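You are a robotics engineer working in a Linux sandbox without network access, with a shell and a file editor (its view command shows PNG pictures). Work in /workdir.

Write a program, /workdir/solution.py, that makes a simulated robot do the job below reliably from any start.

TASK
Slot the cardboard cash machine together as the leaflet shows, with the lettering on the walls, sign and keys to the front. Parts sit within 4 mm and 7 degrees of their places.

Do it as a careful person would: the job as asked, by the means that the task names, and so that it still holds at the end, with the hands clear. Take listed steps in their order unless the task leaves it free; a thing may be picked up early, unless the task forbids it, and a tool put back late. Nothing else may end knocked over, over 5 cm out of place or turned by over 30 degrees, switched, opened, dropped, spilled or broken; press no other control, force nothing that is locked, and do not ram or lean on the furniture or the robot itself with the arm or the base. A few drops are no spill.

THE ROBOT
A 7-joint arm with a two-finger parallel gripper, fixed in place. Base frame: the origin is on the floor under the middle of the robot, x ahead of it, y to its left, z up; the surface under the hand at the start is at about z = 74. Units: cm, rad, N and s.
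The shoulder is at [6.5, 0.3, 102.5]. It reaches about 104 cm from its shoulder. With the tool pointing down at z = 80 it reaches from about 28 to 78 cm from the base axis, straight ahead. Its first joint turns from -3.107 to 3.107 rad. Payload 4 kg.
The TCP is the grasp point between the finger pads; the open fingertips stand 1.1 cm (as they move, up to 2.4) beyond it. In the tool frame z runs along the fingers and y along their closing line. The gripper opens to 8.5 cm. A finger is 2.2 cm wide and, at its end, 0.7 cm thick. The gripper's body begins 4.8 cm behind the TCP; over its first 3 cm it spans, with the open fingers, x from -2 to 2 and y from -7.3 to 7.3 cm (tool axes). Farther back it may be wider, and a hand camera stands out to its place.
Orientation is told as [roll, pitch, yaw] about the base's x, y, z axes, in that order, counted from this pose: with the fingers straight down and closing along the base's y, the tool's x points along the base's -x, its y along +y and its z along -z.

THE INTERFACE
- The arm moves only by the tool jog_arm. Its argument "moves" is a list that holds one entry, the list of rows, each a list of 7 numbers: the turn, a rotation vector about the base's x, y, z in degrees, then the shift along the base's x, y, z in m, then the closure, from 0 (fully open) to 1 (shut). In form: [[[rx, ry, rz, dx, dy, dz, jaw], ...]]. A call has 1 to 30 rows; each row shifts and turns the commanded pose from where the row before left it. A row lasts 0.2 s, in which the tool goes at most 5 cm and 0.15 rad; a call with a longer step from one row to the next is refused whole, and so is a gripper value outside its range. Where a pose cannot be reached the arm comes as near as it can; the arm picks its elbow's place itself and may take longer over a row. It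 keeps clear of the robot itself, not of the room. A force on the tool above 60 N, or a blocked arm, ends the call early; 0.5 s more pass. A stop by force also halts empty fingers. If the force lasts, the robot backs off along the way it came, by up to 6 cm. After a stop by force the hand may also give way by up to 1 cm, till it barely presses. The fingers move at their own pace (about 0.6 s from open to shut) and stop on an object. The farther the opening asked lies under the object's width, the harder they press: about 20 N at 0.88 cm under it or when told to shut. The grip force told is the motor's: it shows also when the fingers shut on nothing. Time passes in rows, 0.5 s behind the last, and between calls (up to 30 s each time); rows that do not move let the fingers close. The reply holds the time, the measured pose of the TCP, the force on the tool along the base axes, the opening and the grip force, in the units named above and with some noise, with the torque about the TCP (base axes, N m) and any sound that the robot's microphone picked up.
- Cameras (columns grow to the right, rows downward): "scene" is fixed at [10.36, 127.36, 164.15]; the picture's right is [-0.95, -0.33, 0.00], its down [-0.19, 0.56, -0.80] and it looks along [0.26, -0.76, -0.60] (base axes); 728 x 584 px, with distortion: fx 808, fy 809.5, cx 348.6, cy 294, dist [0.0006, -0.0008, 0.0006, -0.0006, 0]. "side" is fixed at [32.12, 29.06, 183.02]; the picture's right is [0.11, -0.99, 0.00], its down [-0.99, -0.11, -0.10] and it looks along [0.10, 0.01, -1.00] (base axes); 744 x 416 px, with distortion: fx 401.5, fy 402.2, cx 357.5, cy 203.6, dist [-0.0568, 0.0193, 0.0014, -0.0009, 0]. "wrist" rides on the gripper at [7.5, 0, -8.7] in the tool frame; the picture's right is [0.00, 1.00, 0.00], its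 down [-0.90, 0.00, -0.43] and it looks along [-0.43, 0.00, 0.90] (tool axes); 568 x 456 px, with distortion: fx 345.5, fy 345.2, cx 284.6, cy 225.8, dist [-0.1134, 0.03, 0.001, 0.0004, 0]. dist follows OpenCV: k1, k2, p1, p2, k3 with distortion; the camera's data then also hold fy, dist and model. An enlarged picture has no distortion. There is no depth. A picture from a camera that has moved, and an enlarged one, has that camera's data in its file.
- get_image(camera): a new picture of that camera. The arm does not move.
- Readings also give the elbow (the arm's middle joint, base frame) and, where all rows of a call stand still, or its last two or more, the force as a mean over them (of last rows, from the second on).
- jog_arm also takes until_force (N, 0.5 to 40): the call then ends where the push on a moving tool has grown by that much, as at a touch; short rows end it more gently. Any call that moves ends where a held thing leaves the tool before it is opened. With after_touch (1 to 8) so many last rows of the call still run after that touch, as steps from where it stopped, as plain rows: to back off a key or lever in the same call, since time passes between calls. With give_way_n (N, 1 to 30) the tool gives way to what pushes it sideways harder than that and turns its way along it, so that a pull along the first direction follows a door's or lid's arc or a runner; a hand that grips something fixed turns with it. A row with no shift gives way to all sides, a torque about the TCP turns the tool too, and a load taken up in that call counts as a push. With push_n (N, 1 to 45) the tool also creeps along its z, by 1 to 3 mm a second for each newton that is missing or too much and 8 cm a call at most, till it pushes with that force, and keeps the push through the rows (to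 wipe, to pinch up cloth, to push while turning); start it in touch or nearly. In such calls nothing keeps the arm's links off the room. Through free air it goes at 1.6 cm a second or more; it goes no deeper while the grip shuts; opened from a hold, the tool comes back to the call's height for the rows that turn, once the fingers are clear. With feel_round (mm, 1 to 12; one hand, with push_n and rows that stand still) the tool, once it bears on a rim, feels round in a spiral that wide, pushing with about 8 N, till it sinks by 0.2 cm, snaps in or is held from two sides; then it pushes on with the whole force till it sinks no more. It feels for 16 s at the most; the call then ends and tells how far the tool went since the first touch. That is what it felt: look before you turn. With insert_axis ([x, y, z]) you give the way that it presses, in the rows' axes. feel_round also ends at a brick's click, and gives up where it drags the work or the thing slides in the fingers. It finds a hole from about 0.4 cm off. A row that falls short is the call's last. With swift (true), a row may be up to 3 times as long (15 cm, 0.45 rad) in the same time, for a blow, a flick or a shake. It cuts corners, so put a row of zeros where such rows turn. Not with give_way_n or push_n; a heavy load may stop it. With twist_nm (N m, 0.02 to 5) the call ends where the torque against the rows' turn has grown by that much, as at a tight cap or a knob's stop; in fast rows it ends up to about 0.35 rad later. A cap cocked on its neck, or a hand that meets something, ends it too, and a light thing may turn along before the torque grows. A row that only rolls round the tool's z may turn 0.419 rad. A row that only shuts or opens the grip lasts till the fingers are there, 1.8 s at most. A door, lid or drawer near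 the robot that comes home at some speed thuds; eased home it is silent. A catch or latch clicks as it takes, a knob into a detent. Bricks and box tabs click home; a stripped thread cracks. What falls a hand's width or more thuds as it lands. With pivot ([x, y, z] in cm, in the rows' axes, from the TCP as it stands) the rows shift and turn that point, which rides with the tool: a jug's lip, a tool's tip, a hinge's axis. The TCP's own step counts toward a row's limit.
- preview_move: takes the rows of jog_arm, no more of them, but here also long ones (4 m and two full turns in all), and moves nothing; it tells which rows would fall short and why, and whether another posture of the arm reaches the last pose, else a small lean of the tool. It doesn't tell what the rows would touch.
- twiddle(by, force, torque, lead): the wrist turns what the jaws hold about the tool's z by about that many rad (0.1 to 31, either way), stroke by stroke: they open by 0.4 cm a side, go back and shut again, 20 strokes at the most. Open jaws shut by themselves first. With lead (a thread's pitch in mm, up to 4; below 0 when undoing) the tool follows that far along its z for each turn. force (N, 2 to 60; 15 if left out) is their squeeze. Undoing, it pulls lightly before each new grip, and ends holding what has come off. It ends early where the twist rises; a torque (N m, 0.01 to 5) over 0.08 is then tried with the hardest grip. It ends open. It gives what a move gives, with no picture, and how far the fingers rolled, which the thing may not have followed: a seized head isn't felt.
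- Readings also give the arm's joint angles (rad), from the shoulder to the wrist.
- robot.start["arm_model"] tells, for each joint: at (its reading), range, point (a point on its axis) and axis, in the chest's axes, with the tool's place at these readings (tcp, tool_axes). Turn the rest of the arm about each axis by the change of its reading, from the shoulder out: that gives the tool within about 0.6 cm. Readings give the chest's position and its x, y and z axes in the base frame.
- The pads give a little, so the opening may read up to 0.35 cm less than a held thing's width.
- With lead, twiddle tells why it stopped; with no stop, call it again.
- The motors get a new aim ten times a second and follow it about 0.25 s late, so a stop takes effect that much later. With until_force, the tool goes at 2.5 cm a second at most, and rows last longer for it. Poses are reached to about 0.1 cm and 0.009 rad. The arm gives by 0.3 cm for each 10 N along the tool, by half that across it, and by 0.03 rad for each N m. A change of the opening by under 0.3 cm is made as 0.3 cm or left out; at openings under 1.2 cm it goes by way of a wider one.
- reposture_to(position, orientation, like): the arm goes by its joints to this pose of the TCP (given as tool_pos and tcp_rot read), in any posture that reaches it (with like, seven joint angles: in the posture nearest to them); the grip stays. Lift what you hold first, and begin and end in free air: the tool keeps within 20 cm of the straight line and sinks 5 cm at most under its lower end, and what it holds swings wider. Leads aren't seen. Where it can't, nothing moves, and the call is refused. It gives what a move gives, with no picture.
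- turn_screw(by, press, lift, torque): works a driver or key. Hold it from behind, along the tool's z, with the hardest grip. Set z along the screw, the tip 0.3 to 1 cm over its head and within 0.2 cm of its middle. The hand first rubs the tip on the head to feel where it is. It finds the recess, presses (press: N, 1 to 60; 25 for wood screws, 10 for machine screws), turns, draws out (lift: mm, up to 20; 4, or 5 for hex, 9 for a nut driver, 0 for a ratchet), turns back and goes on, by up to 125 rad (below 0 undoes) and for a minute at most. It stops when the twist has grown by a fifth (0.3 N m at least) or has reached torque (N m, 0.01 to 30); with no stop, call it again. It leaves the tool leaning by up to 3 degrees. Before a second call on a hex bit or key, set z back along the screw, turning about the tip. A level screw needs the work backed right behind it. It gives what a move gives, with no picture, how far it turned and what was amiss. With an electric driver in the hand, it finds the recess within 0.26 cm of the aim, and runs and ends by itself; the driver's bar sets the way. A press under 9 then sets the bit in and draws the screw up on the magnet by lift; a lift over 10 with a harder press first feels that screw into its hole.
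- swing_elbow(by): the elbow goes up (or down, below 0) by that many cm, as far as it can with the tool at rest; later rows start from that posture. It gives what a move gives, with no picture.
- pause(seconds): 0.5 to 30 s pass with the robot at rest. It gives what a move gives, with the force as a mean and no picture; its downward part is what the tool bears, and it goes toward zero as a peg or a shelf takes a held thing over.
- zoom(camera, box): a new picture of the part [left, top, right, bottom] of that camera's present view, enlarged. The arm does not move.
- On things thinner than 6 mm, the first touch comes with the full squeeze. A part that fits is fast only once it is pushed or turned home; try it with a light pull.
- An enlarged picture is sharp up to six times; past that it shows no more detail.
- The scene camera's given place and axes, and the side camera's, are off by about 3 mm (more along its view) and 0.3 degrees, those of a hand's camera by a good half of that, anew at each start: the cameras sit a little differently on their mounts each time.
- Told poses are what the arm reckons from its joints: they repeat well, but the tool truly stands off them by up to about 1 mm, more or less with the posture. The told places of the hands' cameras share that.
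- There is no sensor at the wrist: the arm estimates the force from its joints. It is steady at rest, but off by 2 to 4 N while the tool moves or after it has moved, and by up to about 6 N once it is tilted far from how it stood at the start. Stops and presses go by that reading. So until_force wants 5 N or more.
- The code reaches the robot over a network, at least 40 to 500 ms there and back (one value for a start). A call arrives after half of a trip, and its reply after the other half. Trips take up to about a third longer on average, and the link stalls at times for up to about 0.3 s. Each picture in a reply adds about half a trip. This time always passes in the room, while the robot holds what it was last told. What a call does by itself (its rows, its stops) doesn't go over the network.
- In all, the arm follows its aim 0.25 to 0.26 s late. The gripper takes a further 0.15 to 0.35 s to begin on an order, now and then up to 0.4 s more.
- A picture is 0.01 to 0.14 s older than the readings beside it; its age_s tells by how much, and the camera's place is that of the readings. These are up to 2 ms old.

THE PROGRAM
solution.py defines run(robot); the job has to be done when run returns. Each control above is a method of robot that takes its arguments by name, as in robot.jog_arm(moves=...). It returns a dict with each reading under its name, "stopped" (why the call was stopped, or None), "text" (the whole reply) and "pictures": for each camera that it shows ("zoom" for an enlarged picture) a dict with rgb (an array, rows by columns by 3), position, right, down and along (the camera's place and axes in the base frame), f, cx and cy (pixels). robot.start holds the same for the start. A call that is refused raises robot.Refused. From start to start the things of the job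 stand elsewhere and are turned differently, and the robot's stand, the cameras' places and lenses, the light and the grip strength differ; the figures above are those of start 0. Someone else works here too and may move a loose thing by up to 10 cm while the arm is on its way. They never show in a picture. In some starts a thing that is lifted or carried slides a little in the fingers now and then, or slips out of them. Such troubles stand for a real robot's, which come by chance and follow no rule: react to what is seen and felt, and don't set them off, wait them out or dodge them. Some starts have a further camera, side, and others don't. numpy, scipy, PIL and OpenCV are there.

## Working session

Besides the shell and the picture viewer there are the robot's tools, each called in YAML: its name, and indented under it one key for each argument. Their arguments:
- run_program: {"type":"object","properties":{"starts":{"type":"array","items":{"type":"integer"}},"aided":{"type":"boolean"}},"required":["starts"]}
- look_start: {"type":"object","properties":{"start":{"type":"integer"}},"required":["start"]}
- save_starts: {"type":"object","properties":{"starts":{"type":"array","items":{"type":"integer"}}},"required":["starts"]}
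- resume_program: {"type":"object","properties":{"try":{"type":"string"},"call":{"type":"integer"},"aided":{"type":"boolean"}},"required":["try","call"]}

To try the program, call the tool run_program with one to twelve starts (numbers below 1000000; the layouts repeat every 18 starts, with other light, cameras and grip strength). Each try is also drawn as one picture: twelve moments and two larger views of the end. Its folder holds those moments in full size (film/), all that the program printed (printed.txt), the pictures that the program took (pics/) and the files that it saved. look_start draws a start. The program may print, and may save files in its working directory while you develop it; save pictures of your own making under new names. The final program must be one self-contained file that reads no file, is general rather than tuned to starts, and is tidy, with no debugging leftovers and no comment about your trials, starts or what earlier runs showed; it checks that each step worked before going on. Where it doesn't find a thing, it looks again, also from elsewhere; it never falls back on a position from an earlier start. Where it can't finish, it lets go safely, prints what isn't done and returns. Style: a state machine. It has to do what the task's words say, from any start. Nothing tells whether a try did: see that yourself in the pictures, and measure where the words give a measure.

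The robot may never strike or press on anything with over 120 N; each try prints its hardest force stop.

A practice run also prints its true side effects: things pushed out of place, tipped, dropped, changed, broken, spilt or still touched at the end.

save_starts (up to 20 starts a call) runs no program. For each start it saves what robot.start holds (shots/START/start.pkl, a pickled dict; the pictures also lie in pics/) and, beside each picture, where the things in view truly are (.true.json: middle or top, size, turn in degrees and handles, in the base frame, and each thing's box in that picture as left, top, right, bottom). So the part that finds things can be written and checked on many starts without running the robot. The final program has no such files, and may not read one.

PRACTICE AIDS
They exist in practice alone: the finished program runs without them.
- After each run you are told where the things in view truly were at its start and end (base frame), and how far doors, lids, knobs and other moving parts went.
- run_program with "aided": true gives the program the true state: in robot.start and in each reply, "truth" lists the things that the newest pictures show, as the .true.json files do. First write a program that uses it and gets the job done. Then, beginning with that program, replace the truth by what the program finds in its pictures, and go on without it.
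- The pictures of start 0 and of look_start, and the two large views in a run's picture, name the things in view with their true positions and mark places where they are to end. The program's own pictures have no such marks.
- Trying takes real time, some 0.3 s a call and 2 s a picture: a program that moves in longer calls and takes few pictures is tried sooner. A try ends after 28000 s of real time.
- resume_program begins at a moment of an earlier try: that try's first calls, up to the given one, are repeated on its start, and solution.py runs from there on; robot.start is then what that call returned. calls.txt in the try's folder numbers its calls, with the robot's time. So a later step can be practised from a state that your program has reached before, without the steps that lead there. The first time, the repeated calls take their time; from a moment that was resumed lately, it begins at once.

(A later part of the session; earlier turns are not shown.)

```bash
cd /workdir && cat src/c_vision.py && cat seg.sh brief.py t12.py
```

```text
# ----------------------------------------------------------------------------
# Pictures, and fitting shapes to their edges
# ----------------------------------------------------------------------------

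class View:
    """A picture with its camera. `mount` corrects the camera's told pose."""

    def __init__(self, picture, mount=None, hand=()):
        axes = np.array([picture[k] for k in ('right', 'down', 'along')], float).T
        self.told = pose(picture['position'], Rotation.from_matrix(axes).as_matrix())
        self.T = self.told if mount is None else self.told @ mount
        self.f = np.array([picture['f'], picture.get('fy', picture['f'])])
        self.centre = np.array([picture['cx'], picture['cy']])
        self.dist = picture.get('dist')
        self.rgb = cv2.GaussianBlur(np.asarray(picture['rgb'], np.float32), (0, 0), 0.7)
        self.size = np.array(self.rgb.shape[1::-1])
        self.hand = list(hand)

    @property
    def eye(self):
        return self.T[:3, 3]

    def project(self, points, T=None):
        p = apply(inv(self.T if T is None else T), points)
        xy = p[..., :2] / np.maximum(p[..., 2:], 1e-3)
        if self.dist is not None:
            k1, k2, p1, p2 = self.dist[:4]
            x, y = xy[..., 0], xy[..., 1]
            r2 = np.minimum(x * x + y * y, 2.0)
            xy = xy * (1 + k1 * r2 + k2 * r2 * r2)[..., None] + np.stack(
                [2 * p1 * x * y + p2 * (r2 + 2 * x * x), p1 * (r2 + 2 * y * y) + 2 * p2 * x * y], -1)
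        return xy * self.f + self.centre

    def onto(self, pixels, height):
        """The points at this height that the pixels show."""
        xy = (np.reshape(pixels, (-1, 2)) - self.centre) / self.f
        if self.dist is not None:
            xy = cv2.undistortPoints(xy[:, None], np.eye(3), np.array(self.dist, float))[:, 0]
        rays = np.c_[xy, np.ones(len(xy))] @ self.T[:3, :3].T
        return self.eye + rays * ((height - self.eye[2]) / rays[:, 2:])

    def shows(self, pixels, margin=3):
        return ((pixels > margin) & (pixels < self.size - 1 - margin)).all(-1)

    def sample(self, pixels, image=None):
        at = np.asarray(pixels, np.float32)
        return cv2.remap(self.rgb if image is None else image, at[..., 0], at[..., 1],
                         cv2.INTER_LINEAR, borderMode=cv2.BORDER_REPLICATE)

    def sees(self, points, bodies):
        """Which points are in the picture and hidden neither by a body nor by the hand."""
        seen = self.shows(self.project(points))
        for shape, T in [*bodies, *self.hand]:
            if seen.any():
                seen[seen] = ~shape.blocks(T, points[seen], self.eye)
        return seen


class Edges:
    """The picture's contrast across each visible edge point of a shape."""

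    def __init__(self, view, shape, T, basis, bodies, most):
        self.view = view
        p, along, n1, n2 = shape.edges.transpose(1, 0, 2)
        to_eye = unit(apply(inv(T), view.eye) - p)
        f1, f2 = (n1 * to_eye).sum(1), (n2 * to_eye).sum(1)
        outline = f1 * f2 < 0
        crease = (np.minimum(f1, f2) > 0.12) & ((n1 * n2).sum(1) < 0.75)
        i = np.flatnonzero((outline | crease) & (np.abs((along * to_eye).sum(1)) < 0.97))
        i = thinned(i[view.shows(view.project(apply(T, p[i])))], 3 * most)
        i = thinned(i[view.sees(apply(T, p[i]), [(shape, T), *bodies])], most)
        self.points = p[i]
        if not len(i):
            return
        self.pixels = view.project(apply(T, self.points))
        tangent = view.project(apply(T, self.points + 0.1 * along[i])) - self.pixels
        self.normals = unit(tangent[:, ::-1] * [1, -1])
        outward = view.project(apply(T, self.points + 0.05 * (n1 + n2)[i])) - self.pixels
        self.normals *= np.where((outward * self.normals).sum(1) < 0, -1, 1)[:, None]
        self.slopes = np.stack([self.offsets(T @ step(b * 0.05), self.pixels) / 0.05
                                for b in basis.T], 1)
        distance = norm(apply(T, self.points) - view.eye, axis=1)
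        self.noise = np.hypot(0.5, 0.01 * view.f[0] / distance)
        swell = ((self.pixels - self.pixels.mean(0)) * self.normals).sum(1) * (distance.mean() / 1500) ** 2
        self.flaws = np.c_[self.noise, swell, self.normals * view.f[0] * distance.mean() / 230000]
        self.blur = max(1.0, self.noise.mean())
        self.reach = int(np.clip(3 * np.percentile(norm(self.slopes, axis=1), 90), 6 * self.blur, 90))
        line = self.pixels[:, None] + np.arange(-self.reach - 1, self.reach + 2)[:, None] \
            * self.normals[:, None]
        profile = np.mean([view.sample(line + s * tangent[:, None]) for s in (-1, -0.5, 0, 0.5, 1)], 0)
        change = norm(profile[:, 2:] - profile[:, :-2], axis=2)
        self.contrast = change / (profile[:, 1:-1].mean(2) + 60) * view.shows(line[:, 1:-1], 1)
        self.response = self.contrast / (self.contrast + 0.12)

    def offsets(self, T, pixels):
        return ((self.view.project(apply(T, self.points)) - pixels) * self.normals).sum(1)

    def score(self, trials, blur):
        """The summed response for each trial error of the pose."""
        r = self.response
        if blur > 1:
            r = cv2.GaussianBlur(maximum_filter1d(r, int(blur) | 1, axis=1), (0, 1), blur / 2)
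        at = np.clip(np.rint(self.slopes @ trials.T) + self.reach, 0, 2 * self.reach).astype(int)
        return np.take_along_axis(r, at, 1).sum(0)

    def peaks(self, expected, width):
        """The offset and the strength of the best edge near each expected offset."""
        c = self.contrast
        left, mid, right = c[:, :-2], c[:, 1:-1], c[:, 2:]
        at = np.arange(1, 2 * self.reach) - self.reach \
            + 0.5 * (left - right) / np.minimum(left - 2 * mid + right, -1e-6)
        strength = self.response[:, 1:-1] * ((mid >= left) & (mid > right) & (mid > 0.035))
        worth = strength * np.exp(-0.5 * ((at - expected[:, None]) / width) ** 2)
        rows, best = np.arange(len(c)), worth.argmax(1)
        return at[rows, best], worth[rows, best]


class Fit:
    """A shape's pose, refined from a guess so that its edges meet those in the views.

    basis: the guess's likely errors, in the shape's frame (see spread).
    support: the share of the visible edge points that found an edge. merit: how well they did.
    strain: how far the pose had to move. doubt: what is left of the basis after the fit.
    seed: above 0, the search sets out from a random pose.
    """

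    def __init__(self, shape, guess, basis, views, bodies=(), most=260, seed=0):
        rng = np.random.default_rng(seed)
        total = rng.normal(size=basis.shape[1]) * 0.8 * (seed > 0)
        self.T, self.support, self.merit, self.count, self.doubt = guess @ step(basis @ total), 0.0, 0.0, 0, basis
        self.strain = 0.0
        for scale in (1.0, 0.25, 0.0):
            sets = [Edges(v, shape, self.T, basis * max(scale, 0.05), bodies, most) for v in views]
            sets = [s for s in sets if len(s.points)]
            if not sets:
                return
            u = self.search(sets, total, scale, rng) if scale else np.zeros_like(total)
            u = self.settle(sets, u, total, max(scale, 0.05), basis)
            total += u * max(scale, 0.05)
            self.T = self.T @ step(basis @ u * max(scale, 0.05))
        self.strain = 0.002 * total @ total

    @classmethod
    def best(cls, *arguments):
        """The best of several fits that set out from different poses."""
        return max((cls(*arguments, seed=seed) for seed in range(8)), key=lambda fit: fit.merit - fit.strain)

    @staticmethod
    def search(sets, total, scale, rng):
        """Sample poses, ever closer round the best ones."""
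        count = sum(len(s.points) for s in sets)
        size = np.median(np.concatenate([norm(s.slopes, axis=1) for s in sets]))
        best = np.zeros((1, len(total)))
        for width in (1.2, 0.5, 0.22, 0.1, 0.05):
            trials = best[rng.integers(len(best), size=700)] + width * rng.normal(size=(700, len(total)))
            trials = np.vstack([best, trials])
            score = sum(s.score(trials, 0.4 * width * size) for s in sets) / count
            score -= 0.004 * ((total + scale * trials) ** 2).sum(1)
            best = trials[np.argsort(-score)[:24 if width > 0.2 else 6]]
        return best[0]

    def settle(self, sets, u, total, scale, basis):
        """Weighted least squares on the nearest edges.

        Each view may see the shape a little fat, and a far one a little scaled and shifted.
        """
        n, extra = len(u), np.zeros(4 * len(sets))
        own = np.repeat(np.eye(len(sets)), [len(s.points) for s in sets], 0)
        noise = np.concatenate([s.noise for s in sets])
        slopes = np.hstack([np.vstack([s.slopes for s in sets]), block_diag(*(s.flaws for s in sets))])
        trust = 1 / noise ** 2 / (own @ np.maximum(1, own.sum(0) / 50))
        prior = np.r_[np.full(n, scale), extra + 1]
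        u = np.r_[u, extra]
        for width in (2.5, 1.8, 1.3, 1.3, 1.3):
            expected = np.split(slopes @ u, np.cumsum(own.sum(0)).astype(int)[:-1])
            found = [s.peaks(e, width * s.blur) for s, e in zip(sets, expected)]
            at, worth = (np.concatenate(v) for v in zip(*found))
            weighted = slopes.T * worth * trust
            hessian = weighted @ slopes + np.diag(prior ** 2)
            u = np.linalg.solve(hessian, weighted @ at - np.r_[scale * total, extra])
        self.count, self.support, self.merit = len(at), np.mean(worth > 0.15), worth.mean()
        self.doubt = basis * scale @ np.linalg.cholesky(np.linalg.inv(hessian)[:n, :n])
        return u[:n]


def calibrate(sightings, T, pads):
    """The base's pose and the correction of the hand camera's mount.

    sightings: (view, fit) of the base from several sides; pads: (view, fit, tool pose).
    """
    def error(view, fit, body, mount, shift, degrees):
        d = unstep(inv(fit.T) @ view.T @ inv(view.told @ mount) @ body)
        noise = np.hstack([fit.doubt, spread(shift, degrees, pivot=apply(inv(fit.T), view.eye))])
        return np.linalg.solve(np.linalg.cholesky(noise @ noise.T), d)

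    def misfit(d):
        body, mount = T @ step(d[:6]), step(d[6:])
        return np.concatenate([*(error(v, f, body, mount, 0.05, 0.06) for v, f in sightings),
                               *(error(v, f, tool, mount, 0.015, 0.1) for v, f, tool in pads),
                               unstep(body)[3:5] / 0.0005, d[6:9] / 0.3, d[9:] / 0.005])

    d = least_squares(misfit, np.zeros(12), loss='soft_l1', f_scale=2, x_scale=[1, 1, 1, .03, .03, .03] * 2).x
    return T @ step(d[:6]), step(d[6:])

#!/bin/bash
# seg.sh RUN 'from regex' 'to regex' [maxlines]
sed -n "/== $2/,/== $3/p" runs/$1/dev.txt | grep -v -e 'like' -e 'fit KEYS \[[0-9]*\] .* 120 sd' | sed 's/stopped in row.*/STOP/; s/ sd \[.*//; s/ q \[.*//; s/ real [0-9]*//; s/  */ /g' | cut -c1-140 | head -${4:-60}
import sys,re,glob
# one line per part: presses (contact offsets), looks, time, seated
for d in sorted(sum((glob.glob('runs/'+a) for a in sys.argv[1:]),[])):
    print('###',d); part=None; row=''; t0=0; st=''
    for l in open(d+'/dev.txt'):
        m=re.match(r'== (.*):(\w+) call (\d+) real (\d+)',l)
        if m:
            st=m[2]
            if st=='plan' and m[1]!=part:
                if part: print(f'{part[:11]:11} @{c0} {int(m[4])-t0}s',row[:330])
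                part=m[1]; row=''; t0=int(m[4]); c0=m[3]
            if st=='align': row+=' L'
            tl=int(m[4])
        elif l.startswith('!!'): row+=' !'+l.split(':')[-1].strip()[:26]+'!'
        elif 'seated' in l: row+=' S'+re.sub(r'\s+',' ',l[l.index('['):].strip().replace('0.','.'))
        elif st=='insert' and ' un=' in l:
            o=re.search(r'off \[(.*?)\]',l)[1].split(); row+=' ('+','.join(str(round(float(x)*100)) for x in o)+')'
        if 'heard' in l: row+=' H:'+l.split('heard:')[1].strip()
    print(f'{part[:11]:11} @{c0} {tl-t0}s',row[:330])
from dev import *
import sys
def fits(run,calls,out,cols=3,size=(640,512),raw=False):
    L,V=runviews(run); ims=[]
    for c in calls:
        v=next(v for v in V if v.call==c)
        im=np.ascontiguousarray(cv2.imread(v.file))
        if not raw:
            last={}
            for f in L['fits']:
                for cc,px,w in f['matches']:
                    if cc==c: last[f['name']]=(px,w)
            for px,w in last.values():
                for q,ww in zip(px,w): cv2.circle(im,tuple(np.rint(q*16).astype(int)),14,(0,255,0) if ww>.15 else (0,0,255),-1,cv2.LINE_AA,4)
        cv2.putText(im,f'{c} {v.label}',(5,18),0,0.6,(255,255,0),2)
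        ims.append(im)
    montage(ims,cols,out,size)
if __name__=='__main__':
    a=[x for x in sys.argv[2:] if x!='raw']
    fits('runs/'+sys.argv[1],[int(x) for x in a],'v/o.png',cols=2 if len(a) in(2,4) else min(3,len(a)),raw='raw' in sys.argv)
```

```bash
cd /workdir && ./seg.sh 028_start91 'card:plan' 'key block:plan' 130
```

```text
== card:plan call 419
 choose_grasp c1.13 w0.3 o1.3 r1.3 tcp[0.00 0.00 5.02] z[-0.00 0.00 -1.00] cam[ 1.00 0.00 -0.00] 1s
== card:approach call 419
 420 swi by=15 t 900.1 [49.12, 33.6, 88.26] F [-2.1, 0.4, -1.8] w 2.88 0.0
 422 jog 12 t 904.2 [39.53, -3.4, 87.6] F [-0.4, 0.1, 0.5] w 1.28 0.0
 fit CARD [423] [ 0.12 0.15 0.02 4.61 0.06 -0.04] 0.95/0.67 139
== card:grip call 424
 425 jog 1 t 907.3 [39.76, -3.92, 87.15] F [-1.0, -1.4, -0.6] w 1.28 0.1 1s 
 426 jog 7 un=7 t 909.6 [39.77, -3.7, 84.37] F [-0.1, -0.7, -0.2] w 1.28 0.0 2s 
 427 jog 2 un=7 t 911.1 [39.8, -3.71, 83.95] F [0.4, -0.7, -0.3] w 1.28 0.0 1s 
 428 jog 1 t 912.6 [39.8, -3.71, 83.97] F [0.4, -0.5, -0.3] w 0.29 33.7 3s 
 429 jog 3 t 914.3 off [-12.47 -25.78 -0.39] rot [ 4.32 -0.05 -0.19] F [-0.8, -1.3, -1.3] w 0.29 33.3 5s 
== card:carry call 429
 431 jog 13 t 918.4 off [0.02 0.08 9.90] rot [ 0.25 -0.21 0.10] F [-0.8, -0.4, -1.6] w 0.29 33.9
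 432 jog 6 un=8 t 920.6 off [-0.01 -0.07 7.36] rot [0.02 0.36 0.10] F [-0.1, -0.8, -0.6] w 0.29 33.3 4s 
== card:align call 432
 fit group [433] [-0.02 -0.15 -0.01 -0.12 0.08 -0.01] 0.88/0.54 283
 fit group [434] [-0.04 0.13 -0.01 0.16 0.10 -0.03] 0.97/0.54 500
 fit CARD [433, 434] [-0.20 0.02 -0.03 0.34 0.16 -0.01] 0.96/0.63 369
 fit CARD [433, 434] [-0.23 0.02 -0.06 0.28 0.15 -0.01] 0.96/0.63 369
 fit CARD [433, 434] [-0.03 0.00 -0.12 -0.02 -0.06 -0.04] 0.98/0.62 368
 fit group [433, 434] [ 0.02 -0.01 0.02 0.03 0.03 -0.13] 0.99/0.71 478
== card:insert call 434
 435 jog 2 un=8 t 924.8 off [-0.01 -0.00 6.70] rot [-0.25 0.21 -0.12] F [1.0, -0.8, -0.4] w 0.29 33.8 5s 
 436 jog 20 un=6 t 928.8 off [-0.00 0.03 4.36] rot [-0.14 0.21 -0.12] F [-0.6, -1.1, 1.2] w 0.29 33.8 13s STOP
 437 jog 15 t 932.7 off [0.09 0.02 4.29] rot [ 0.03 -0.02 -0.23] F [-0.7, -0.9, 7.7] w 0.29 33.6
 438 jog 19 un=8 t 934.5 off [0.12 0.08 4.33] rot [-0.03 -0.02 -0.23] F [-0.3, -0.3, 3.0] w 0.29 34.2 9s STOP
 439 jog 20 un=6 t 936.7 off [-0.09 -0.04 4.35] rot [ 0.03 0.10 -0.23] F [-1.4, -0.4, 2.0] w 0.29 33.8 12s STOP
 440 jog 15 t 940.7 off [-0.05 -0.05 4.28] rot [ 0.03 0.04 -0.52] F [-1.6, -0.7, 6.4] w 0.29 33.1
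 441 jog 19 un=8 t 942.4 off [-0.10 -0.04 4.32] rot [-0.08 0.04 -0.52] F [-1.8, -0.4, 2.2] w 0.29 33.7 9s STOP
 442 jog 20 un=6 t 944.6 off [-0.02 -0.02 4.36] rot [ 0.03 0.04 -0.00] F [-2.1, 0.2, 0.0] w 0.29 33.4 10s STOP
 443 jog 15 t 948.7 off [ 0.02 -0.02 4.28] rot [-0.03 -0.02 -0.23] F [-1.9, -0.1, 5.8] w 0.29 33.9
 444 jog 19 un=8 t 950.3 off [0.04 0.04 4.32] rot [-0.14 0.10 -0.23] F [-1.1, -0.2, 1.4] w 0.29 33.4 8s STOP
 445 jog 1 t 951.5 off [-0.06 -0.06 4.44] rot [-0.08 0.21 -0.17] F [-1.0, 0.6, -1.0] w 0.29 33.7 6s 
== card:align call 445
 fit group [446] [-0.03 -0.23 0.11 -0.04 0.05 -0.02] 0.90/0.56 313
 fit group [447] [-0.10 0.13 -0.05 0.02 0.09 -0.03] 0.88/0.50 493
 fit CARD [446, 447] [-0.20 0.02 -0.01 0.17 0.24 0.06] 0.98/0.70 276
 fit CARD [446, 447] [-0.23 0.02 -0.04 0.18 0.26 0.05] 0.99/0.70 278
 fit CARD [446, 447] [-0.00 0.00 -0.00 0.02 0.01 0.02] 0.98/0.70 279
 fit group [446, 447] [-0.02 -0.02 -0.02 -0.04 -0.00 -0.18] 0.98/0.71 389
== card:insert call 447
 448 jog 2 un=8 t 955.6 off [0.10 0.01 4.35] rot [ 0.13 -0.28 -0.02] F [-1.3, 0.7, -0.5] w 0.29 33.5 12s 
 449 jog 19 un=6 t 957.3 off [ 0.05 -0.00 4.22] rot [ 0.02 -0.16 -0.03] F [-1.4, 0.6, 1.1] w 0.29 33.8 8s STOP
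 450 jog 15 t 961.2 off [ 0.05 -0.02 4.15] rot [ 0.30 -0.05 -0.31] F [-1.4, 0.7, 7.0] w 0.29 33.6
 451 jog 19 un=8 t 962.9 off [0.08 0.02 4.19] rot [ 0.30 -0.16 -0.31] F [-1.5, 0.2, 2.8] w 0.29 33.6 8s STOP
 452 jog 20 un=6 t 965.1 off [-0.02 -0.05 4.22] rot [ 0.53 -0.34 -0.19] F [-1.8, 0.1, 1.2] w 0.29 34.1 10s STOP
 453 jog 15 t 969.2 off [-0.04 -0.03 4.14] rot [ 0.24 -0.33 -0.31] F [-0.9, 0.8, 7.1] w 0.29 34.1
 454 jog 19 un=8 t 971.0 off [-0.03 -0.01 4.19] rot [ 0.13 -0.33 -0.31] F [-0.5, 0.7, 2.7] w 0.29 33.5 8s STOP
 455 jog 20 un=6 t 973.2 off [ 0.05 -0.12 4.21] rot [ 0.13 -0.28 -0.31] F [0.0, 0.7, 1.2] w 0.29 33.2 9s STOP
 456 jog 15 t 977.2 off [ 0.08 -0.13 4.13] rot [ 0.24 -0.16 -0.20] F [-0.9, 1.3, 7.6] w 0.29 34.1
 457 jog 19 un=8 t 978.9 off [ 0.09 -0.09 4.20] rot [ 0.53 -0.16 -0.08] F [0.0, 0.9, 2.7] w 0.29 34.0 7s STOP
 458 jog 1 t 980.0 off [ 0.01 -0.14 4.30] rot [ 0.53 -0.16 -0.08] F [0.5, 1.1, -0.7] w 0.29 33.3 5s 
== card:align call 458
 fit group [459] [-0.02 -0.40 0.15 0.01 -0.05 0.03] 0.81/0.49 311
 fit group [460] [-0.08 0.08 -0.02 0.08 -0.06 0.02] 0.93/0.53 500
 fit CARD [459, 460] [-0.21 0.04 -0.03 0.42 0.63 0.09] 0.97/0.68 275
 fit CARD [459, 460] [-0.25 0.05 -0.07 0.41 0.69 0.03] 0.96/0.68 275
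 fit CARD [459, 460] [0.00 0.00 0.01 0.13 0.00 0.07] 0.96/0.68 278
 fit group [459, 460] [-0.02 -0.02 -0.02 -0.07 -0.01 -0.23] 0.97/0.69 397
== card:insert call 460
 461 jog 2 un=8 t 984.0 off [-0.07 0.08 4.40] rot [-0.08 -0.26 -0.07] F [1.9, 0.8, -0.1] w 0.29 34.0 9s 
 462 jog 20 un=6 t 985.8 off [-0.11 0.09 4.16] rot [-0.08 -0.09 -0.01] F [3.0, 0.0, 1.0] w 0.29 33.5 7s STOP
 463 jog 15 t 989.8 off [-0.16 0.09 4.07] rot [-0.07 0.02 -0.18] F [1.8, 0.9, 6.8] w 0.29 33.3
 464 jog 19 un=8 t 991.4 off [-0.17 0.14 4.12] rot [-0.07 0.02 -0.18] F [2.7, 0.9, 1.7] w 0.29 33.2 6s STOP
 465 jog 20 un=6 t 993.5 off [-0.25 0.03 4.17] rot [ 0.15 -0.09 -0.01] F [2.1, 0.5, 0.4] w 0.29 33.7 8s STOP
 466 jog 15 t 997.5 off [-0.21 -0.00 4.09] rot [ 0.15 0.02 -0.07] F [1.2, 1.0, 7.7] w 0.29 33.3
 467 jog 19 un=8 t 999.4 off [-0.20 0.02 4.14] rot [ 0.04 -0.09 -0.07] F [2.7, 1.1, 3.0] w 0.29 33.4 8s STOP
 468 jog 20 un=6 t 1001.6 off [-0.20 -0.06 4.14] rot [ 0.04 0.02 -0.07] F [1.1, 1.1, 2.3] w 0.33 33.8 9s STOP
 469 jog 15 t 1005.6 off [-0.19 -0.06 4.08] rot [ 0.04 0.02 -0.07] F [0.2, 1.1, 6.6] w 0.29 33.7
 470 jog 19 un=8 t 1007.4 off [-0.16 -0.05 4.12] rot [-0.07 0.02 -0.07] F [0.4, 1.4, 2.0] w 0.29 34.1 7s STOP
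 471 jog 1 t 1008.7 off [-0.22 -0.17 4.20] rot [ 0.04 -0.21 -0.13] F [1.8, 2.3, -2.1] w 0.33 33.5 5s 
== card:align call 471
 fit group [472] [-0.34 -0.05 0.21 0.07 0.02 0.31] 0.57/0.35 316
 fit group [473] [ 0.01 -0.28 0.16 0.12 -0.12 -0.29] 0.75/0.43 500
 fit CARD [472, 473] [-0.18 0.04 -0.08 0.56 1.11 0.17] 0.92/0.65 265
 fit CARD [472, 473] [-0.22 0.04 -0.55 0.56 1.06 0.24] 0.98/0.69 249
 fit CARD [472, 473] [-0.01 0.00 -0.01 0.13 0.05 0.03] 0.98/0.70 250
 fit group [472, 473] [ 0.03 -0.00 0.05 0.06 0.04 -0.14] 0.80/0.57 424
== card:insert call 473
 474 jog 3 un=8 t 1012.7 off [-0.01 0.09 3.71] rot [ 0.09 -0.13 0.17] F [1.6, 0.7, -0.3] w 0.29 33.2 11s 
 475 jog 17 un=6 t 1014.4 off [-0.00 0.03 3.47] rot [0.09 0.04 0.17] F [0.9, 1.1, 1.1] w 0.29 33.6 7s STOP
 476 jog 15 t 1018.4 off [0.02 0.03 3.41] rot [0.09 0.16 0.17] F [-1.2, -0.2, 6.8] w 0.29 33.9
 477 jog 16 un=8 t 1020.1 off [0.03 0.04 3.46] rot [-0.03 0.04 0.17] F [-0.8, 0.2, 2.9] w 0.29 33.0 8s STOP
 478 jog 20 un=6 t 1022.3 off [-0.01 -0.03 3.46] rot [-0.03 0.04 0.17] F [0.0, 0.0, 1.1] w 0.29 33.5 9s STOP
 479 jog 15 t 1026.3 off [-0.02 -0.00 3.40] rot [0.32 0.10 0.17] F [-0.1, 1.2, 7.4] w 0.29 34.0
 480 jog 16 un=8 t 1028.0 off [-0.03 0.02 3.44] rot [0.32 0.10 0.17] F [0.4, 1.0, 2.2] w 0.29 33.6 6s STOP
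 481 jog 20 un=6 t 1030.2 off [-0.04 0.05 3.46] rot [0.32 0.16 0.17] F [0.3, 0.5, 1.3] w 0.29 34.1 8s STOP
 482 jog 15 t 1034.2 off [ 0.02 -0.03 3.38] rot [0.32 0.16 0.17] F [-0.9, 0.5, 7.4] w 0.29 33.8
 483 jog 16 un=8 t 1035.9 off [0.02 0.01 3.42] rot [0.31 0.16 0.29] F [-0.2, 0.9, 3.6] w 0.29 34.1 7s STOP
 484 jog 1 t 1037.1 off [-0.02 -0.03 3.57] rot [ 0.26 -0.01 0.17] F [1.4, 1.2, -0.7] w 0.29 33.6 6s 
== card:align call 484
 fit group [485] [-0.15 -0.23 0.30 -0.07 -0.10 -0.22] 0.82/0.48 329
 fit group [486] [-0.14 0.17 -0.09 -0.03 0.16 -0.05] 0.86/0.52 500
 fit CARD [485, 486] [-0.03 0.00 -0.01 0.20 -0.13 0.04] 0.91/0.64 254
 fit CARD [485, 486] [ 0.00 0.00 0.68 0.22 -0.14 -0.01] 0.98/0.70 265
 fit CARD [485, 486] [ 0.00 0.00 0.01 0.05 0.02 -0.01] 0.98/0.70 265
 fit group [485, 486] [ 0.02 -0.01 0.03 -0.02 0.05 0.07] 0.94/0.68 385
== card:insert call 486
 487 jog 2 un=8 t 1040.9 off [-0.15 -0.01 4.21] rot [-0.20 0.40 0.28] F [-0.4, 0.8, 0.3] w 0.29 34.0 10s 
 488 jog 19 un=6 t 1042.5 off [-0.04 0.03 4.03] rot [-0.20 0.40 0.28] F [-0.8, 1.1, 2.2] w 0.29 34.0 7s STOP
 489 jog 15 t 1046.7 off [0.13 0.05 3.94] rot [-0.03 0.17 0.16] F [-1.2, -0.6, 7.4] w 0.29 33.9
 490 jog 18 un=8 t 1048.3 off [0.14 0.09 3.99] rot [-0.03 0.29 0.16] F [-0.6, 0.0, 2.7] w 0.29 33.3 8s STOP
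 491 jog 20 un=6 t 1050.5 off [-0.08 0.00 4.02] rot [-0.03 0.29 0.16] F [0.0, 0.4, 2.0] w 0.29 33.5 11s STOP
 492 jog 15 t 1054.7 off [-0.07 -0.03 3.94] rot [-0.26 0.17 0.16] F [0.0, 0.1, 6.5] w 0.29 33.5
 493 jog 18 un=8 t 1056.4 off [-0.05 -0.02 3.99] rot [-0.26 0.17 0.16] F [0.5, 0.5, 1.8] w 0.29 33.6 8s STOP
 494 jog 20 un=6 t 1058.6 off [-0.11 -0.04 4.02] rot [-0.38 0.17 0.16] F [0.7, 0.6, 0.5] w 0.29 33.5 9s STOP
 495 jog 15 t 1062.6 off [-0.03 -0.02 3.93] rot [-0.26 0.17 0.05] F [-1.0, -0.3, 7.0] w 0.29 33.3
 496 jog 18 un=8 t 1064.3 off [-0.02 -0.01 3.98] rot [-0.38 0.40 0.10] F [-0.4, -0.2, 2.2] w 0.29 33.5 8s STOP
 497 jog 1 t 1065.5 off [-0.07 -0.06 4.14] rot [-0.26 0.40 0.10] F [0.0, 0.4, -0.8] w 0.29 33.6 6s 
== card:align call 497
 fit group [498] [-0.12 -0.28 0.16 -0.02 0.05 -0.05] 0.84/0.51 309
 fit group [499] [-0.11 0.12 -0.06 -0.05 0.23 0.08] 0.86/0.54 496
 fit CARD [498, 499] [-0.01 0.04 -0.06 0.43 -0.27 0.07] 0.97/0.68 275
 fit CARD [498, 499] [-0.03 0.04 -0.08 0.43 -0.24 0.07] 0.98/0.69 279
 fit CARD [498, 499] [-0.00 0.00 -0.00 0.08 0.02 -0.03] 0.97/0.69 277
 fit group [498, 499] [-0.03 -0.01 -0.03 -0.06 0.01 0.06] 0.99/0.71 384
== card:insert call 499
 500 jog 2 un=8 t 1069.3 off [0.10 0.05 4.32] rot [-0.03 0.18 0.17] F [-1.5, 1.0, -0.8] w 0.29 34.0 11s 
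 501 jog 19 un=6 t 1071.1 off [0.14 0.05 4.14] rot [ 0.09 -0.05 0.17] F [-1.0, 0.0, 0.4] w 0.29 33.6 8s STOP
 502 jog 15 t 1075.1 off [0.16 0.02 4.06] rot [-0.14 -0.23 0.05] F [-0.2, 0.4, 6.7] w 0.29 33.9
 503 jog 19 un=8 t 1076.8 off [0.20 0.02 4.11] rot [-0.26 -0.28 0.05] F [0.2, 0.4, 2.3] w 0.29 33.3 8s STOP
 504 jog 20 un=6 t 1079.0 off [-0.04 0.02 4.13] rot [-0.26 -0.28 0.05] F [1.0, 0.1, 0.7] w 0.29 33.1 10s STOP
 505 jog 15 t 1083.0 off [-0.10 0.03 4.04] rot [ 0.03 -0.17 0.28] F [0.4, 0.2, 5.6] w 0.29 34.1
 506 jog 18 un=8 t 1084.7 off [-0.11 0.06 4.08] rot [ 0.03 -0.17 0.28] F [1.3, 0.4, 1.2] w 0.29 33.7 7s STOP
 507 jog 20 un=6 t 1086.9 off [-0.03 -0.01 4.11] rot [0.14 0.00 0.28] F [0.8, 1.2, -0.8] w 0.29 33.8 9s STOP
 508 jog 15 t 1090.9 off [ 0.02 -0.04 4.07] rot [-0.03 -0.11 -0.13] F [-0.8, 0.8, 5.7] w 0.29 33.9
 509 jog 19 un=8 t 1092.6 off [ 0.02 -0.03 4.12] rot [-0.14 0.00 -0.13] F [0.2, 1.0, 1.4] w 0.29 33.8 7s STOP
 510 jog 1 t 1093.8 off [-0.06 -0.11 4.21] rot [-0.03 0.12 -0.02] F [-0.3, 1.9, -1.6] w 0.29 33.1 5s 
== card:align call 510
```

```bash
cd /workdir && python brief.py '026*' '027*' '028*' | grep -e '###' -e '^card  ' -e '^deck' -e '^card sl' | cut -c1-200
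```

```text
### runs/026_start53
card sleeve @125 255s  !the card sleeve is not whe! !the card sleeve is not whe! L (0,2,107) (4,-1,-6) S[ .07 -.00 -.07 .30 -.68 179.98]
deck        @411 76s  L (5,-6,132) (3,5,3) S[ .00 .05 .03 -.12 .12 -.15]
card        @433 249s  !it has slipped out of the ! L (3,-7,136) (2,-3,-30) L (7,-2,665) (-6,-1,179) (7,7,6) S[ .01 .20 .08 1.77 -.31 .03]
### runs/026_start60
card sleeve @93 79s  L (-6,0,111) (0,1,-1) S[ .08 -.02 -.00 -.73 .31 179.86]
deck        @381 112s  L (-11,-4,141) (1,4,109) (-1,9,93) (-3,2,6) S[ .01 .03 .00 .04 -.29 -.41]
card        @407 79s  L (-16,-2,668) (5,3,665) (0,-7,171) (1,7,24) (1,8,23) S[ .11 -.00 .02 .12 -.43 -.24]
### runs/026_start64
card sleeve @92 62s  L (-5,2,101) (5,-2,-4) S[ .10 -.02 .01 -.16 -.15 179.89]
deck        @332 65s  L (0,-5,139) (2,2,-1) S[ .07 .09 -.05 -.13 -.27 -.06]
card        @352 81s  L (-11,-4,663) (5,4,173) (3,4,22) (6,6,21) S[ .03 .17 -.01 -.05 -.30 -.35]
### runs/026_start67
card sleeve @92 127s  L (-7,4,106) (-1,-2,51) (6,6,57) (0,-3,52) L (-12,13,104) (2,2,1) S[ .06 -.04 .01 .60 -.30 -179.86]
deck        @335 87s  L (3,10,145) (-3,3,-4) S[-.05 -.00 .06 .15 -.30 .22]
card        @357 84s  L (-9,4,664) (0,4,169) (1,3,20) (5,4,20) S[ .02 .03 .02 -2.40 .45 .32]
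### runs/027_start72
card sleeve @89 52s  L (1,1,108) (5,1,-3) S[ .07 -.00 .00 .13 -.34 -.00]
deck        @353 60s  L (7,6,149) (1,6,-2) S[-.01 .03 -.03 -.05 -.06 .16]
card        @375 66s  L (-7,4,666) (8,0,182) (-5,-1,16) (-4,2,16) S[ .01 .03 -.04 -.18 -1.24 1.01]
### runs/027_start73
card sleeve @171 47s  L (-1,0,107) (-4,1,-1) S[-.08 -.03 .11 -.53 -.57 -.15]
deck        @404 77s  L (-1,5,140) (-2,5,92) (-1,-2,-4) S[ .01 .03 .05 -.15 -.07 -.04]
card        @426 74s  L (0,-11,662) (-3,-2,165) (8,6,28) (8,8,28) S[ .15 .13 .11 -.64 -.23 -.05]
### runs/027_start74
card sleeve @93 63s  L (0,-2,104) (2,-2,-2) S[ .07 -.04 -.02 -.56 -.47 -.30]
deck        @360 70s  L (0,-1,147) (6,2,3) S[ .06 .09 .07 -.01 -.13 .03]
card        @382 108s  L (3,-3,668) (-1,8,441) (2,5,439) (-2,-11,20) (-5,-3,23) (-3,-1,23) S[ .10 .07 .19 -.01 -.97 .17]
### runs/027_start76
card sleeve @92 65s  L (-5,1,104) (3,2,4) S[ .08 .02 .04 -1.10 .04 179.85]
deck        @320 64s  L (7,2,138) (-2,5,2) S[ .04 .08 -.04 -.22 -.14 .06]
card        @340 74s  L (-3,-7,661) (6,2,165) (1,6,21) (2,5,21) S[-.04 .08 .06 -1.08 .45 .35]
### runs/027_start77
card sleeve @94 54s  L (1,2,110) (-5,-8,99) (-2,5,1) S[ .04 .05 -.03 -.04 -.03 179.82]
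deck        @323 54s  L (5,4,139) (-6,6,1) S[-.02 .02 .06 .12 -.02 -.11]
card        @343 66s  L (-15,-4,663) (2,-2,664) (5,3,174) (0,-2,19) (4,0,19) S[-.05 -.01 .09 -.18 .71 .08]
### runs/027_start81
card sleeve @91 61s  L (0,6,110) (0,0,66) (0,0,3) S[ -.03 -.02 -.02 .43 -.07 -179.92]
deck        @379 57s  L (-1,-1,142) (-3,-1,-1) S[-.01 .00 .07 .01 -.38 -.05]
card        @401 68s  L (-10,-1,657) (-3,0,166) (11,4,13) S[ .10 .05 .03 -1.58 .28 .32]
### runs/027_start83
card sleeve @93 64s  L (1,-3,103) (5,-1,108) (-5,1,50) (8,5,-5) S[ .03 .09 -.01 .68 -.23 -.21]
deck        @331 57s  L (3,-1,149) (9,7,2) S[ .01 .05 .01 -.14 -.39 .26]
card        @351 56s  L (2,-3,669) (-6,0,185) (8,2,14) S[.06 .15 .02 .29 .07 .54]
### runs/027_start87
card sleeve @93 67s  L (0,5,103) (1,-2,1) S[ .03 -.02 -.00 -.28 -.58 -.03]
deck        @325 63s  L (-2,0,137) (1,-1,1) S[ .00 .01 .03 -.14 -.19 -.19]
card        @345 79s  L (-3,-3,660) (0,5,171) (1,5,20) (4,6,19) S[ .02 .00 -.03 -2.78 -.35 .10]
### runs/028_start100
card sleeve @145 56s  L (3,-1,96) (-1,-3,1) S[ -.00 -.02 -.00 .09 -.07 -179.68]
deck        @410 66s  L (2,8,138) (0,4,-6) S[ .06 .04 -.05 .04 -.21 .02]
card        @432 74s  L (-1,7,664) (-1,-4,166) (8,3,18) (8,2,18) S[ .08 .01 .06 -.28 .25 .00]
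### runs/028_start102
card sleeve @91 64s  L (-2,-7,108) (0,2,-4) S[ .03 .02 .03 -.27 -.48 .27]
deck        @328 98s  L (4,-4,144) (-1,12,103) (-2,11,93) (4,-11,-7) S[-.04 -.04 .06 .03 -.03 -.02]
card        @351 81s  L (5,-2,664) (1,0,164) (3,1,14) S[-.02 .07 .03 .30 -.24 -.07]
### runs/028_start103
card sleeve @93 70s  L (0,3,102) (5,4,-1) S[ .07 -.03 .07 .86 -.20 -179.85]
deck        @327 63s  L (-1,2,143) (3,9,-1) S[-.03 .06 .05 .15 -.16 -.22]
card        @347 80s  L (-3,5,666) (0,-5,187) (2,9,31) (3,10,31) S[ .01 .06 .05 .00 -.65 .52]
### runs/028_start104
card sleeve @90 58s  L (4,6,98) (-7,-4,58) (7,4,0) S[ -.01 .05 .01 -.49 .27 179.63]
deck        @322 52s  L (3,0,143) (3,0,7) S[ .01 .04 .06 -.03 .10 .06]
card        @342 62s  L (-1,-3,663) (-2,5,171) (5,-2,6) S[ .02 .04 -.01 -1.64 -.38 -.04]
### runs/028_start105
card sleeve @93 57s  L (0,-3,105) (1,7,-7) S[ .05 .04 .01 -.80 -.55 .23]
deck        @325 61s  L (5,-2,138) (3,6,6) S[-.04 .09 .06 .04 .17 -.09]
card        @347 71s  L (6,0,667) (-2,-1,190) (11,0,22) (7,-3,22) S[-.03 .01 .05 -.10 1.26 -.38]
### runs/028_start106
card sleeve @90 58s  L (1,3,102) (1,-2,-4) S[ .01 -.02 .01 -.32 -.75 -.22]
deck        @337 120s  L (1,7,142) (-4,4,103) (5,2,97) (-12,-7,102) (-2,-7,99) (-16,3,-1) S[-.07 -.03 .06 -.03 -.09 .02]
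card        @365 74s  L (-5,3,668) (8,-2,418) (9,8,8) S[-.02 .05 -.04 1.27 -.14 -.34]
### runs/028_start107
card sleeve @92 53s  L (0,-2,98) (6,4,1) S[ .06 .02 .02 -.88 -.33 179.86]
deck        @364 85s  L (1,11,147) (3,2,107) (10,-4,10) S[ .01 -.01 .07 .02 -.43 .14]
card        @388 1780s  L (-3,1,667) (4,0,417) (11,1,416) (-16,1,419) (-14,6,417) (-12,-8,421) (-3,-6,416) L (0,6,435) (5,2,420) (9,7,416) (-12,-8,420) (-2,-2,419) (-16,-10,417) (-14,-12,416) L (8,1,4
### runs/028_start111
card sleeve @124 62s  L (-2,0,107) (3,0,-2) S[ .05 .04 -.03 .31 -.25 -179.87]
deck        @359 67s  L (0,3,142) (-2,5,8) S[ .03 .05 .09 .04 -.38 -.19]
card        @381 68s  L (-4,-1,662) (1,0,173) (-2,-5,13) S[ .07 .01 -.02 -1.40 .42 .90]
### runs/028_start91
card sleeve @140 66s  L (0,3,100) (3,7,9) S[ -.02 .02 .02 -.29 .12 179.84]
deck        @391 119s  L (7,6,144) (-6,0,94) (-3,-5,-6) S[-.06 -.03 .06 .03 -.16 -.12]
card        @419 1829s  L (-1,0,670) (0,3,436) (12,8,433) (-9,-4,435) (-10,-4,432) (-2,-2,436) (4,4,432) L (10,1,435) (5,0,422) (8,2,419) (-2,-5,422) (-3,-1,419) (5,-12,421) (9,-9,420) L (-7,8,440) (-
### runs/028_start92
card sleeve @119 60s  L (8,8,99) (-4,-2,55) (11,0,-6) S[ .08 -.01 -.01 -.36 -.62 179.64]
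deck        @351 69s  L (1,-4,142) (10,3,2) S[ .04 .10 .12 -.05 -.31 -.27]
card        @373 65s  L (11,6,663) (7,-10,166) (-1,3,5) S[-.03 .06 -.01 .02 -.85 .36]
### runs/028_start97
card sleeve @91 64s  L (2,2,104) (-3,-6,57) (6,8,-3) S[ .17 .06 .14 .81 -1.12 .48]
deck        @321 59s  L (-1,2,143) (2,2,4) S[ .06 .01 .05 -.02 -.15 -.12]
card        @343 58s  L (4,2,667) (-9,1,182) (7,-3,10) S[ .09 .06 .04 -1.56 .12 .19]
### runs/028_start98
card sleeve @101 59s  L (-1,0,104) (0,9,3) S[ .02 .01 .05 -1.20 .14 179.79]
deck        @348 89s  L (-1,7,143) (9,2,102) (8,0,1) S[ .00 -.02 .05 .11 -.18 .30]
card        @371 73s  L (9,5,670) (-2,2,183) (1,3,6) S[ .02 .04 -.02 -.34 -.30 1.31]
```

```bash
cd /workdir && sed -n "/== card:plan/,/== key block:plan/p" runs/028_start91/dev.txt | grep -e '^!!' -e ' un=[68] ' -e seated -e '== card:\(release\|verify\|grip\|put\|recover\)' | sed 's/stopped in row.*/STOP/; s/ sd \[.*//; s/ q \[.*//; s/ real [0-9]*//; s/  */ /g; s/jog [0-9]* //; s/ w 0.*//; s/ t [0-9.]*//' | cut -c1-100 | sed -n '48,220p' | awk 'NR%1==0' | grep -v 'un=8' | tail -90
```

```text
 518 un=6 off [-0.07 -0.16 4.08] rot [ 0.29 -0.20 -0.07] F [1.5, 0.9, 0.0]
 521 un=6 off [ 0.05 -0.12 4.09] rot [ 0.12 -0.09 0.04] F [0.4, 0.8, 0.4]
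!! card: it does not go in
== card:recover call 524
== card:release call 524
== card:verify call 526
!! card: it does not sit in its place
== card:recover call 528
== card:grip call 543
 551 un=6 off [0.00 0.00 4.15] rot [0.34 0.18 0.27] F [-0.1, -0.7, -0.5]
 554 un=6 off [-0.07 -0.07 4.15] rot [ 0.40 0.23 -0.08] F [0.3, 0.0, -0.7]
 557 un=6 off [-0.16 -0.02 4.17] rot [0.23 0.29 0.09] F [1.4, -0.7, -1.3]
 564 un=6 off [0.12 0.03 4.19] rot [ 0.48 -0.11 0.07] F [-0.2, -0.4, 0.5]
 567 un=6 off [-0.04 -0.05 4.21] rot [ 0.99 -0.23 -0.16] F [-0.7, 1.4, 0.4]
 570 un=6 off [-0.07 -0.04 4.19] rot [ 0.65 -0.40 -0.21] F [-0.5, 1.3, 1.6]
 578 un=6 off [ 0.13 -0.08 4.13] rot [-0.30 -0.13 -0.12] F [-1.5, 1.6, 0.5]
 581 un=6 off [-0.05 -0.13 4.11] rot [-0.01 -0.53 -0.18] F [-0.3, 0.8, 0.2]
 584 un=6 off [-0.06 0.06 4.10] rot [-0.30 -0.30 -0.18] F [0.2, 0.4, 0.1]
 591 un=6 off [0.19 0.01 4.09] rot [ 0.09 -0.06 0.15] F [-0.6, 1.3, 0.0]
 594 un=6 off [ 0.13 -0.09 4.08] rot [ 0.60 -0.00 -0.13] F [0.3, 1.6, 0.7]
 597 un=6 off [-0.13 -0.16 4.07] rot [ 0.26 -0.06 0.09] F [0.7, 0.7, 0.8]
 604 un=6 off [0.01 0.05 3.21] rot [ 0.05 0.28 -0.13] F [1.3, 0.2, 1.3]
 607 un=6 off [ 0.03 -0.06 3.22] rot [-0.07 -0.12 -0.13] F [1.6, 1.3, 2.2]
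 610 un=6 off [-0.09 -0.07 3.23] rot [ 0.05 0.28 -0.24] F [1.0, 0.0, 1.3]
 619 un=6 off [-0.02 0.06 3.81] rot [ 0.27 0.25 -0.00] F [-0.1, -0.1, 1.1]
 622 un=6 off [-0.01 -0.06 3.80] rot [ 0.32 -0.27 -0.17] F [2.4, -0.8, 0.2]
 625 un=6 off [-0.13 -0.02 3.68] rot [ 0.44 -0.15 -0.10] F [2.5, 0.5, 0.6]
!! card: the machine is not where it was
== card:recover call 630
== card:release call 630
== card:verify call 632
!! card: it does not sit in its place
== card:recover call 634
== card:grip call 649
 657 un=6 off [0.01 0.09 0.29] rot [ 0.04 -0.11 -0.16] F [-0.8, -1.0, 1.0]
== card:release call 658
== card:verify call 660
 seated card [ 0.03 0.04 0.01 0.24 -0.14 -0.11]
```

```bash
cd /workdir && sed -n "/== card:plan/,/== key block:plan/p" runs/028_start107/dev.txt | grep -e '^!!' -e ' un=[68] ' -e seated -e '== card:\(release\|verify\|grip\|put\|recover\)' | sed 's/stopped in row.*/STOP/; s/ sd \[.*//; s/ q \[.*//; s/ real [0-9]*//; s/  */ /g; s/jog [0-9]* //; s/ w 0.*//; s/ t [0-9.]*//' | cut -c1-100 | grep -v 'un=8' | tail -80
```

```text
== card:grip call 392
 404 un=6 off [0.04 0.00 4.17] rot [0.10 0.11 0.15] F [-2.3, -0.3, 2.2]
 407 un=6 off [-0.16 0.01 4.19] rot [-0.13 -0.00 0.08] F [-1.7, 2.4, 0.4]
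 410 un=6 off [-0.12 -0.08 4.21] rot [0.10 0.11 0.15] F [-2.6, 0.1, 3.3]
 417 un=6 off [0.05 0.02 4.20] rot [-0.16 -0.04 -0.24] F [-1.3, 1.6, 1.8]
 420 un=6 off [-0.12 -0.08 4.20] rot [-0.22 -0.16 -0.13] F [-0.1, 1.7, 1.5]
 423 un=6 off [-0.16 -0.10 4.17] rot [ 0.12 -0.16 -0.41] F [0.6, 0.5, 2.8]
 430 un=6 off [ 0.16 -0.07 4.10] rot [0.18 0.20 0.12] F [-2.3, 2.9, 0.4]
 433 un=6 off [ 0.04 -0.11 4.10] rot [-0.05 0.20 0.01] F [-0.8, 0.2, 0.8]
 436 un=6 off [-0.05 -0.03 4.07] rot [ 0.18 -0.20 0.12] F [0.4, 0.2, 0.7]
 443 un=6 off [ 0.18 -0.08 4.13] rot [-0.19 0.33 -0.13] F [-3.0, 0.9, 2.8]
 446 un=6 off [ 0.01 -0.09 4.14] rot [-0.08 0.39 0.17] F [-1.4, 2.4, 0.7]
 449 un=6 off [ 0.07 -0.02 4.14] rot [-0.25 0.33 0.10] F [-2.6, 0.3, 1.4]
 456 un=6 off [-0.08 0.01 4.11] rot [0.07 0.02 0.38] F [-0.8, 1.8, 1.2]
 459 un=6 off [ 0.09 -0.09 4.09] rot [ 0.07 -0.10 0.26] F [0.0, 0.6, 1.3]
 462 un=6 off [-0.08 -0.09 4.12] rot [ 0.18 -0.32 0.20] F [-0.9, 0.6, -0.4]
 469 un=6 off [0.27 0.04 4.10] rot [0.10 0.18 0.16] F [-2.7, 0.9, -0.7]
 472 un=6 off [ 0.12 -0.06 4.07] rot [-0.02 0.00 -0.02] F [-1.6, 3.1, 1.6]
 475 un=6 off [-0.03 -0.01 4.11] rot [0.04 0.29 0.11] F [-0.5, 0.3, 1.5]
 483 un=6 off [ 0.25 -0.13 4.21] rot [-0.12 -0.31 0.04] F [-1.7, 2.5, 2.1]
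 486 un=6 off [ 0.15 -0.04 4.20] rot [-0.24 -0.08 -0.31] F [-2.5, 2.4, 2.3]
 489 un=6 off [-0.04 -0.07 4.20] rot [-0.07 -0.36 -0.19] F [-0.6, 2.3, 1.6]
!! card: it does not go in
== card:recover call 492
== card:release call 492
== card:verify call 494
!! card: it does not sit in its place
== card:recover call 496
== card:grip call 511
 519 un=6 off [-0.01 0.03 4.18] rot [0.11 0.09 0.27] F [-2.2, 0.6, 1.8]
 522 un=6 off [-0.01 -0.04 4.20] rot [ 0.22 -0.54 -0.10] F [0.2, 0.2, 0.0]
 525 un=6 off [-0.06 -0.07 4.14] rot [ 0.32 -0.31 0.24] F [-1.3, 2.0, -0.9]
 533 un=6 off [-0.04 0.02 4.11] rot [ 0.07 -0.61 -0.07] F [0.9, 2.1, 0.3]
 536 un=6 off [-0.06 -0.09 4.10] rot [-0.03 0.07 -0.34] F [-0.9, 3.3, 1.5]
 539 un=6 off [-0.12 -0.09 4.11] rot [ 0.02 -0.10 0.02] F [2.8, 2.7, -0.5]
 546 un=6 off [0.16 0.12 3.88] rot [ 0.01 -0.22 0.04] F [1.3, 0.6, -1.3]
 549 un=6 off [-0.12 0.06 3.84] rot [-0.09 -0.33 0.28] F [0.6, 3.8, 0.4]
 552 un=6 off [ 0.10 -0.04 3.81] rot [ 0.01 -0.10 -0.19] F [-1.6, 1.2, -1.2]
 559 un=6 off [0.07 0.04 3.57] rot [ 0.36 -0.43 0.07] F [1.6, 2.6, -0.2]
 562 un=6 off [-0.11 -0.03 3.54] rot [0.21 0.03 0.41] F [1.5, 2.9, 0.5]
 565 un=6 off [-0.02 -0.06 3.54] rot [0.21 0.03 0.29] F [0.0, 1.9, -1.0]
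 572 un=6 off [-0.01 0.09 3.67] rot [-0.06 0.47 0.00] F [-0.6, 2.7, 3.0]
 575 un=6 off [ 0.01 -0.09 3.68] rot [-0.12 0.36 0.10] F [-1.4, 1.8, 0.8]
 578 un=6 off [-0.00 -0.03 3.68] rot [-0.12 -0.04 -0.25] F [-0.1, -0.7, -2.4]
 585 un=6 off [-0.04 -0.09 3.65] rot [ 0.08 -0.53 0.04] F [0.9, 4.0, -0.3]
 588 un=6 off [-0.09 -0.10 3.60] rot [ 0.14 -0.30 -0.17] F [0.3, 1.7, -0.8]
 591 un=6 off [-0.25 -0.09 3.60] rot [0.04 0.10 0.24] F [0.3, 2.5, -1.6]
 598 un=6 off [-0.18 -0.06 3.64] rot [-0.02 0.32 0.26] F [0.0, 1.9, 1.6]
 601 un=6 off [-0.27 -0.09 3.63] rot [-0.18 -0.09 0.48] F [-1.5, 3.6, -0.2]
 604 un=6 off [-0.25 -0.07 3.62] rot [-0.23 0.03 0.35] F [-1.4, 3.4, 0.7]
!! card: it does not go in
== card:recover call 607
== card:release call 607
== card:verify call 609
!! card: it does not sit in its place
== card:recover call 611
== card:grip call 626
 634 un=6 off [ 0.00 -0.02 4.18] rot [ 0.12 -0.06 -0.03] F [-0.2, 0.1, 1.5]
 637 un=6 off [-0.04 0.05 0.00] rot [ 0.23 -0.12 -0.26] F [-2.2, 2.0, 3.3]
 638 un=6 off [-0.03 0.04 0.00] rot [ 0.12 0.05 -0.21] F [-2.8, 1.0, 0.6]
== card:release call 638
== card:verify call 640
 seated card [ 0.04 0.08 -0.09 0.79 -0.37 -0.26]
```

```bash
cd /workdir && grep -n -e '== \(deck\|screen\|card\):\(align\|verify\)' runs/028_start91/dev.txt | head -12; python t12.py 028_start91 433 434 472 473 527 528 && echo ok
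```

```text
647:== screen:align call 382 real 1432
661:== screen:verify call 389 real 1468
687:== deck:align call 409 real 1540
702:== deck:verify call 417 real 1588
724:== card:align call 432 real 1629
743:== card:align call 445 real 1764
762:== card:align call 458 real 1895
781:== card:align call 471 real 2011
800:== card:align call 484 real 2135
819:== card:align call 497 real 2269
838:== card:align call 510 real 2394
858:== card:align call 524 real 2522
ok
```

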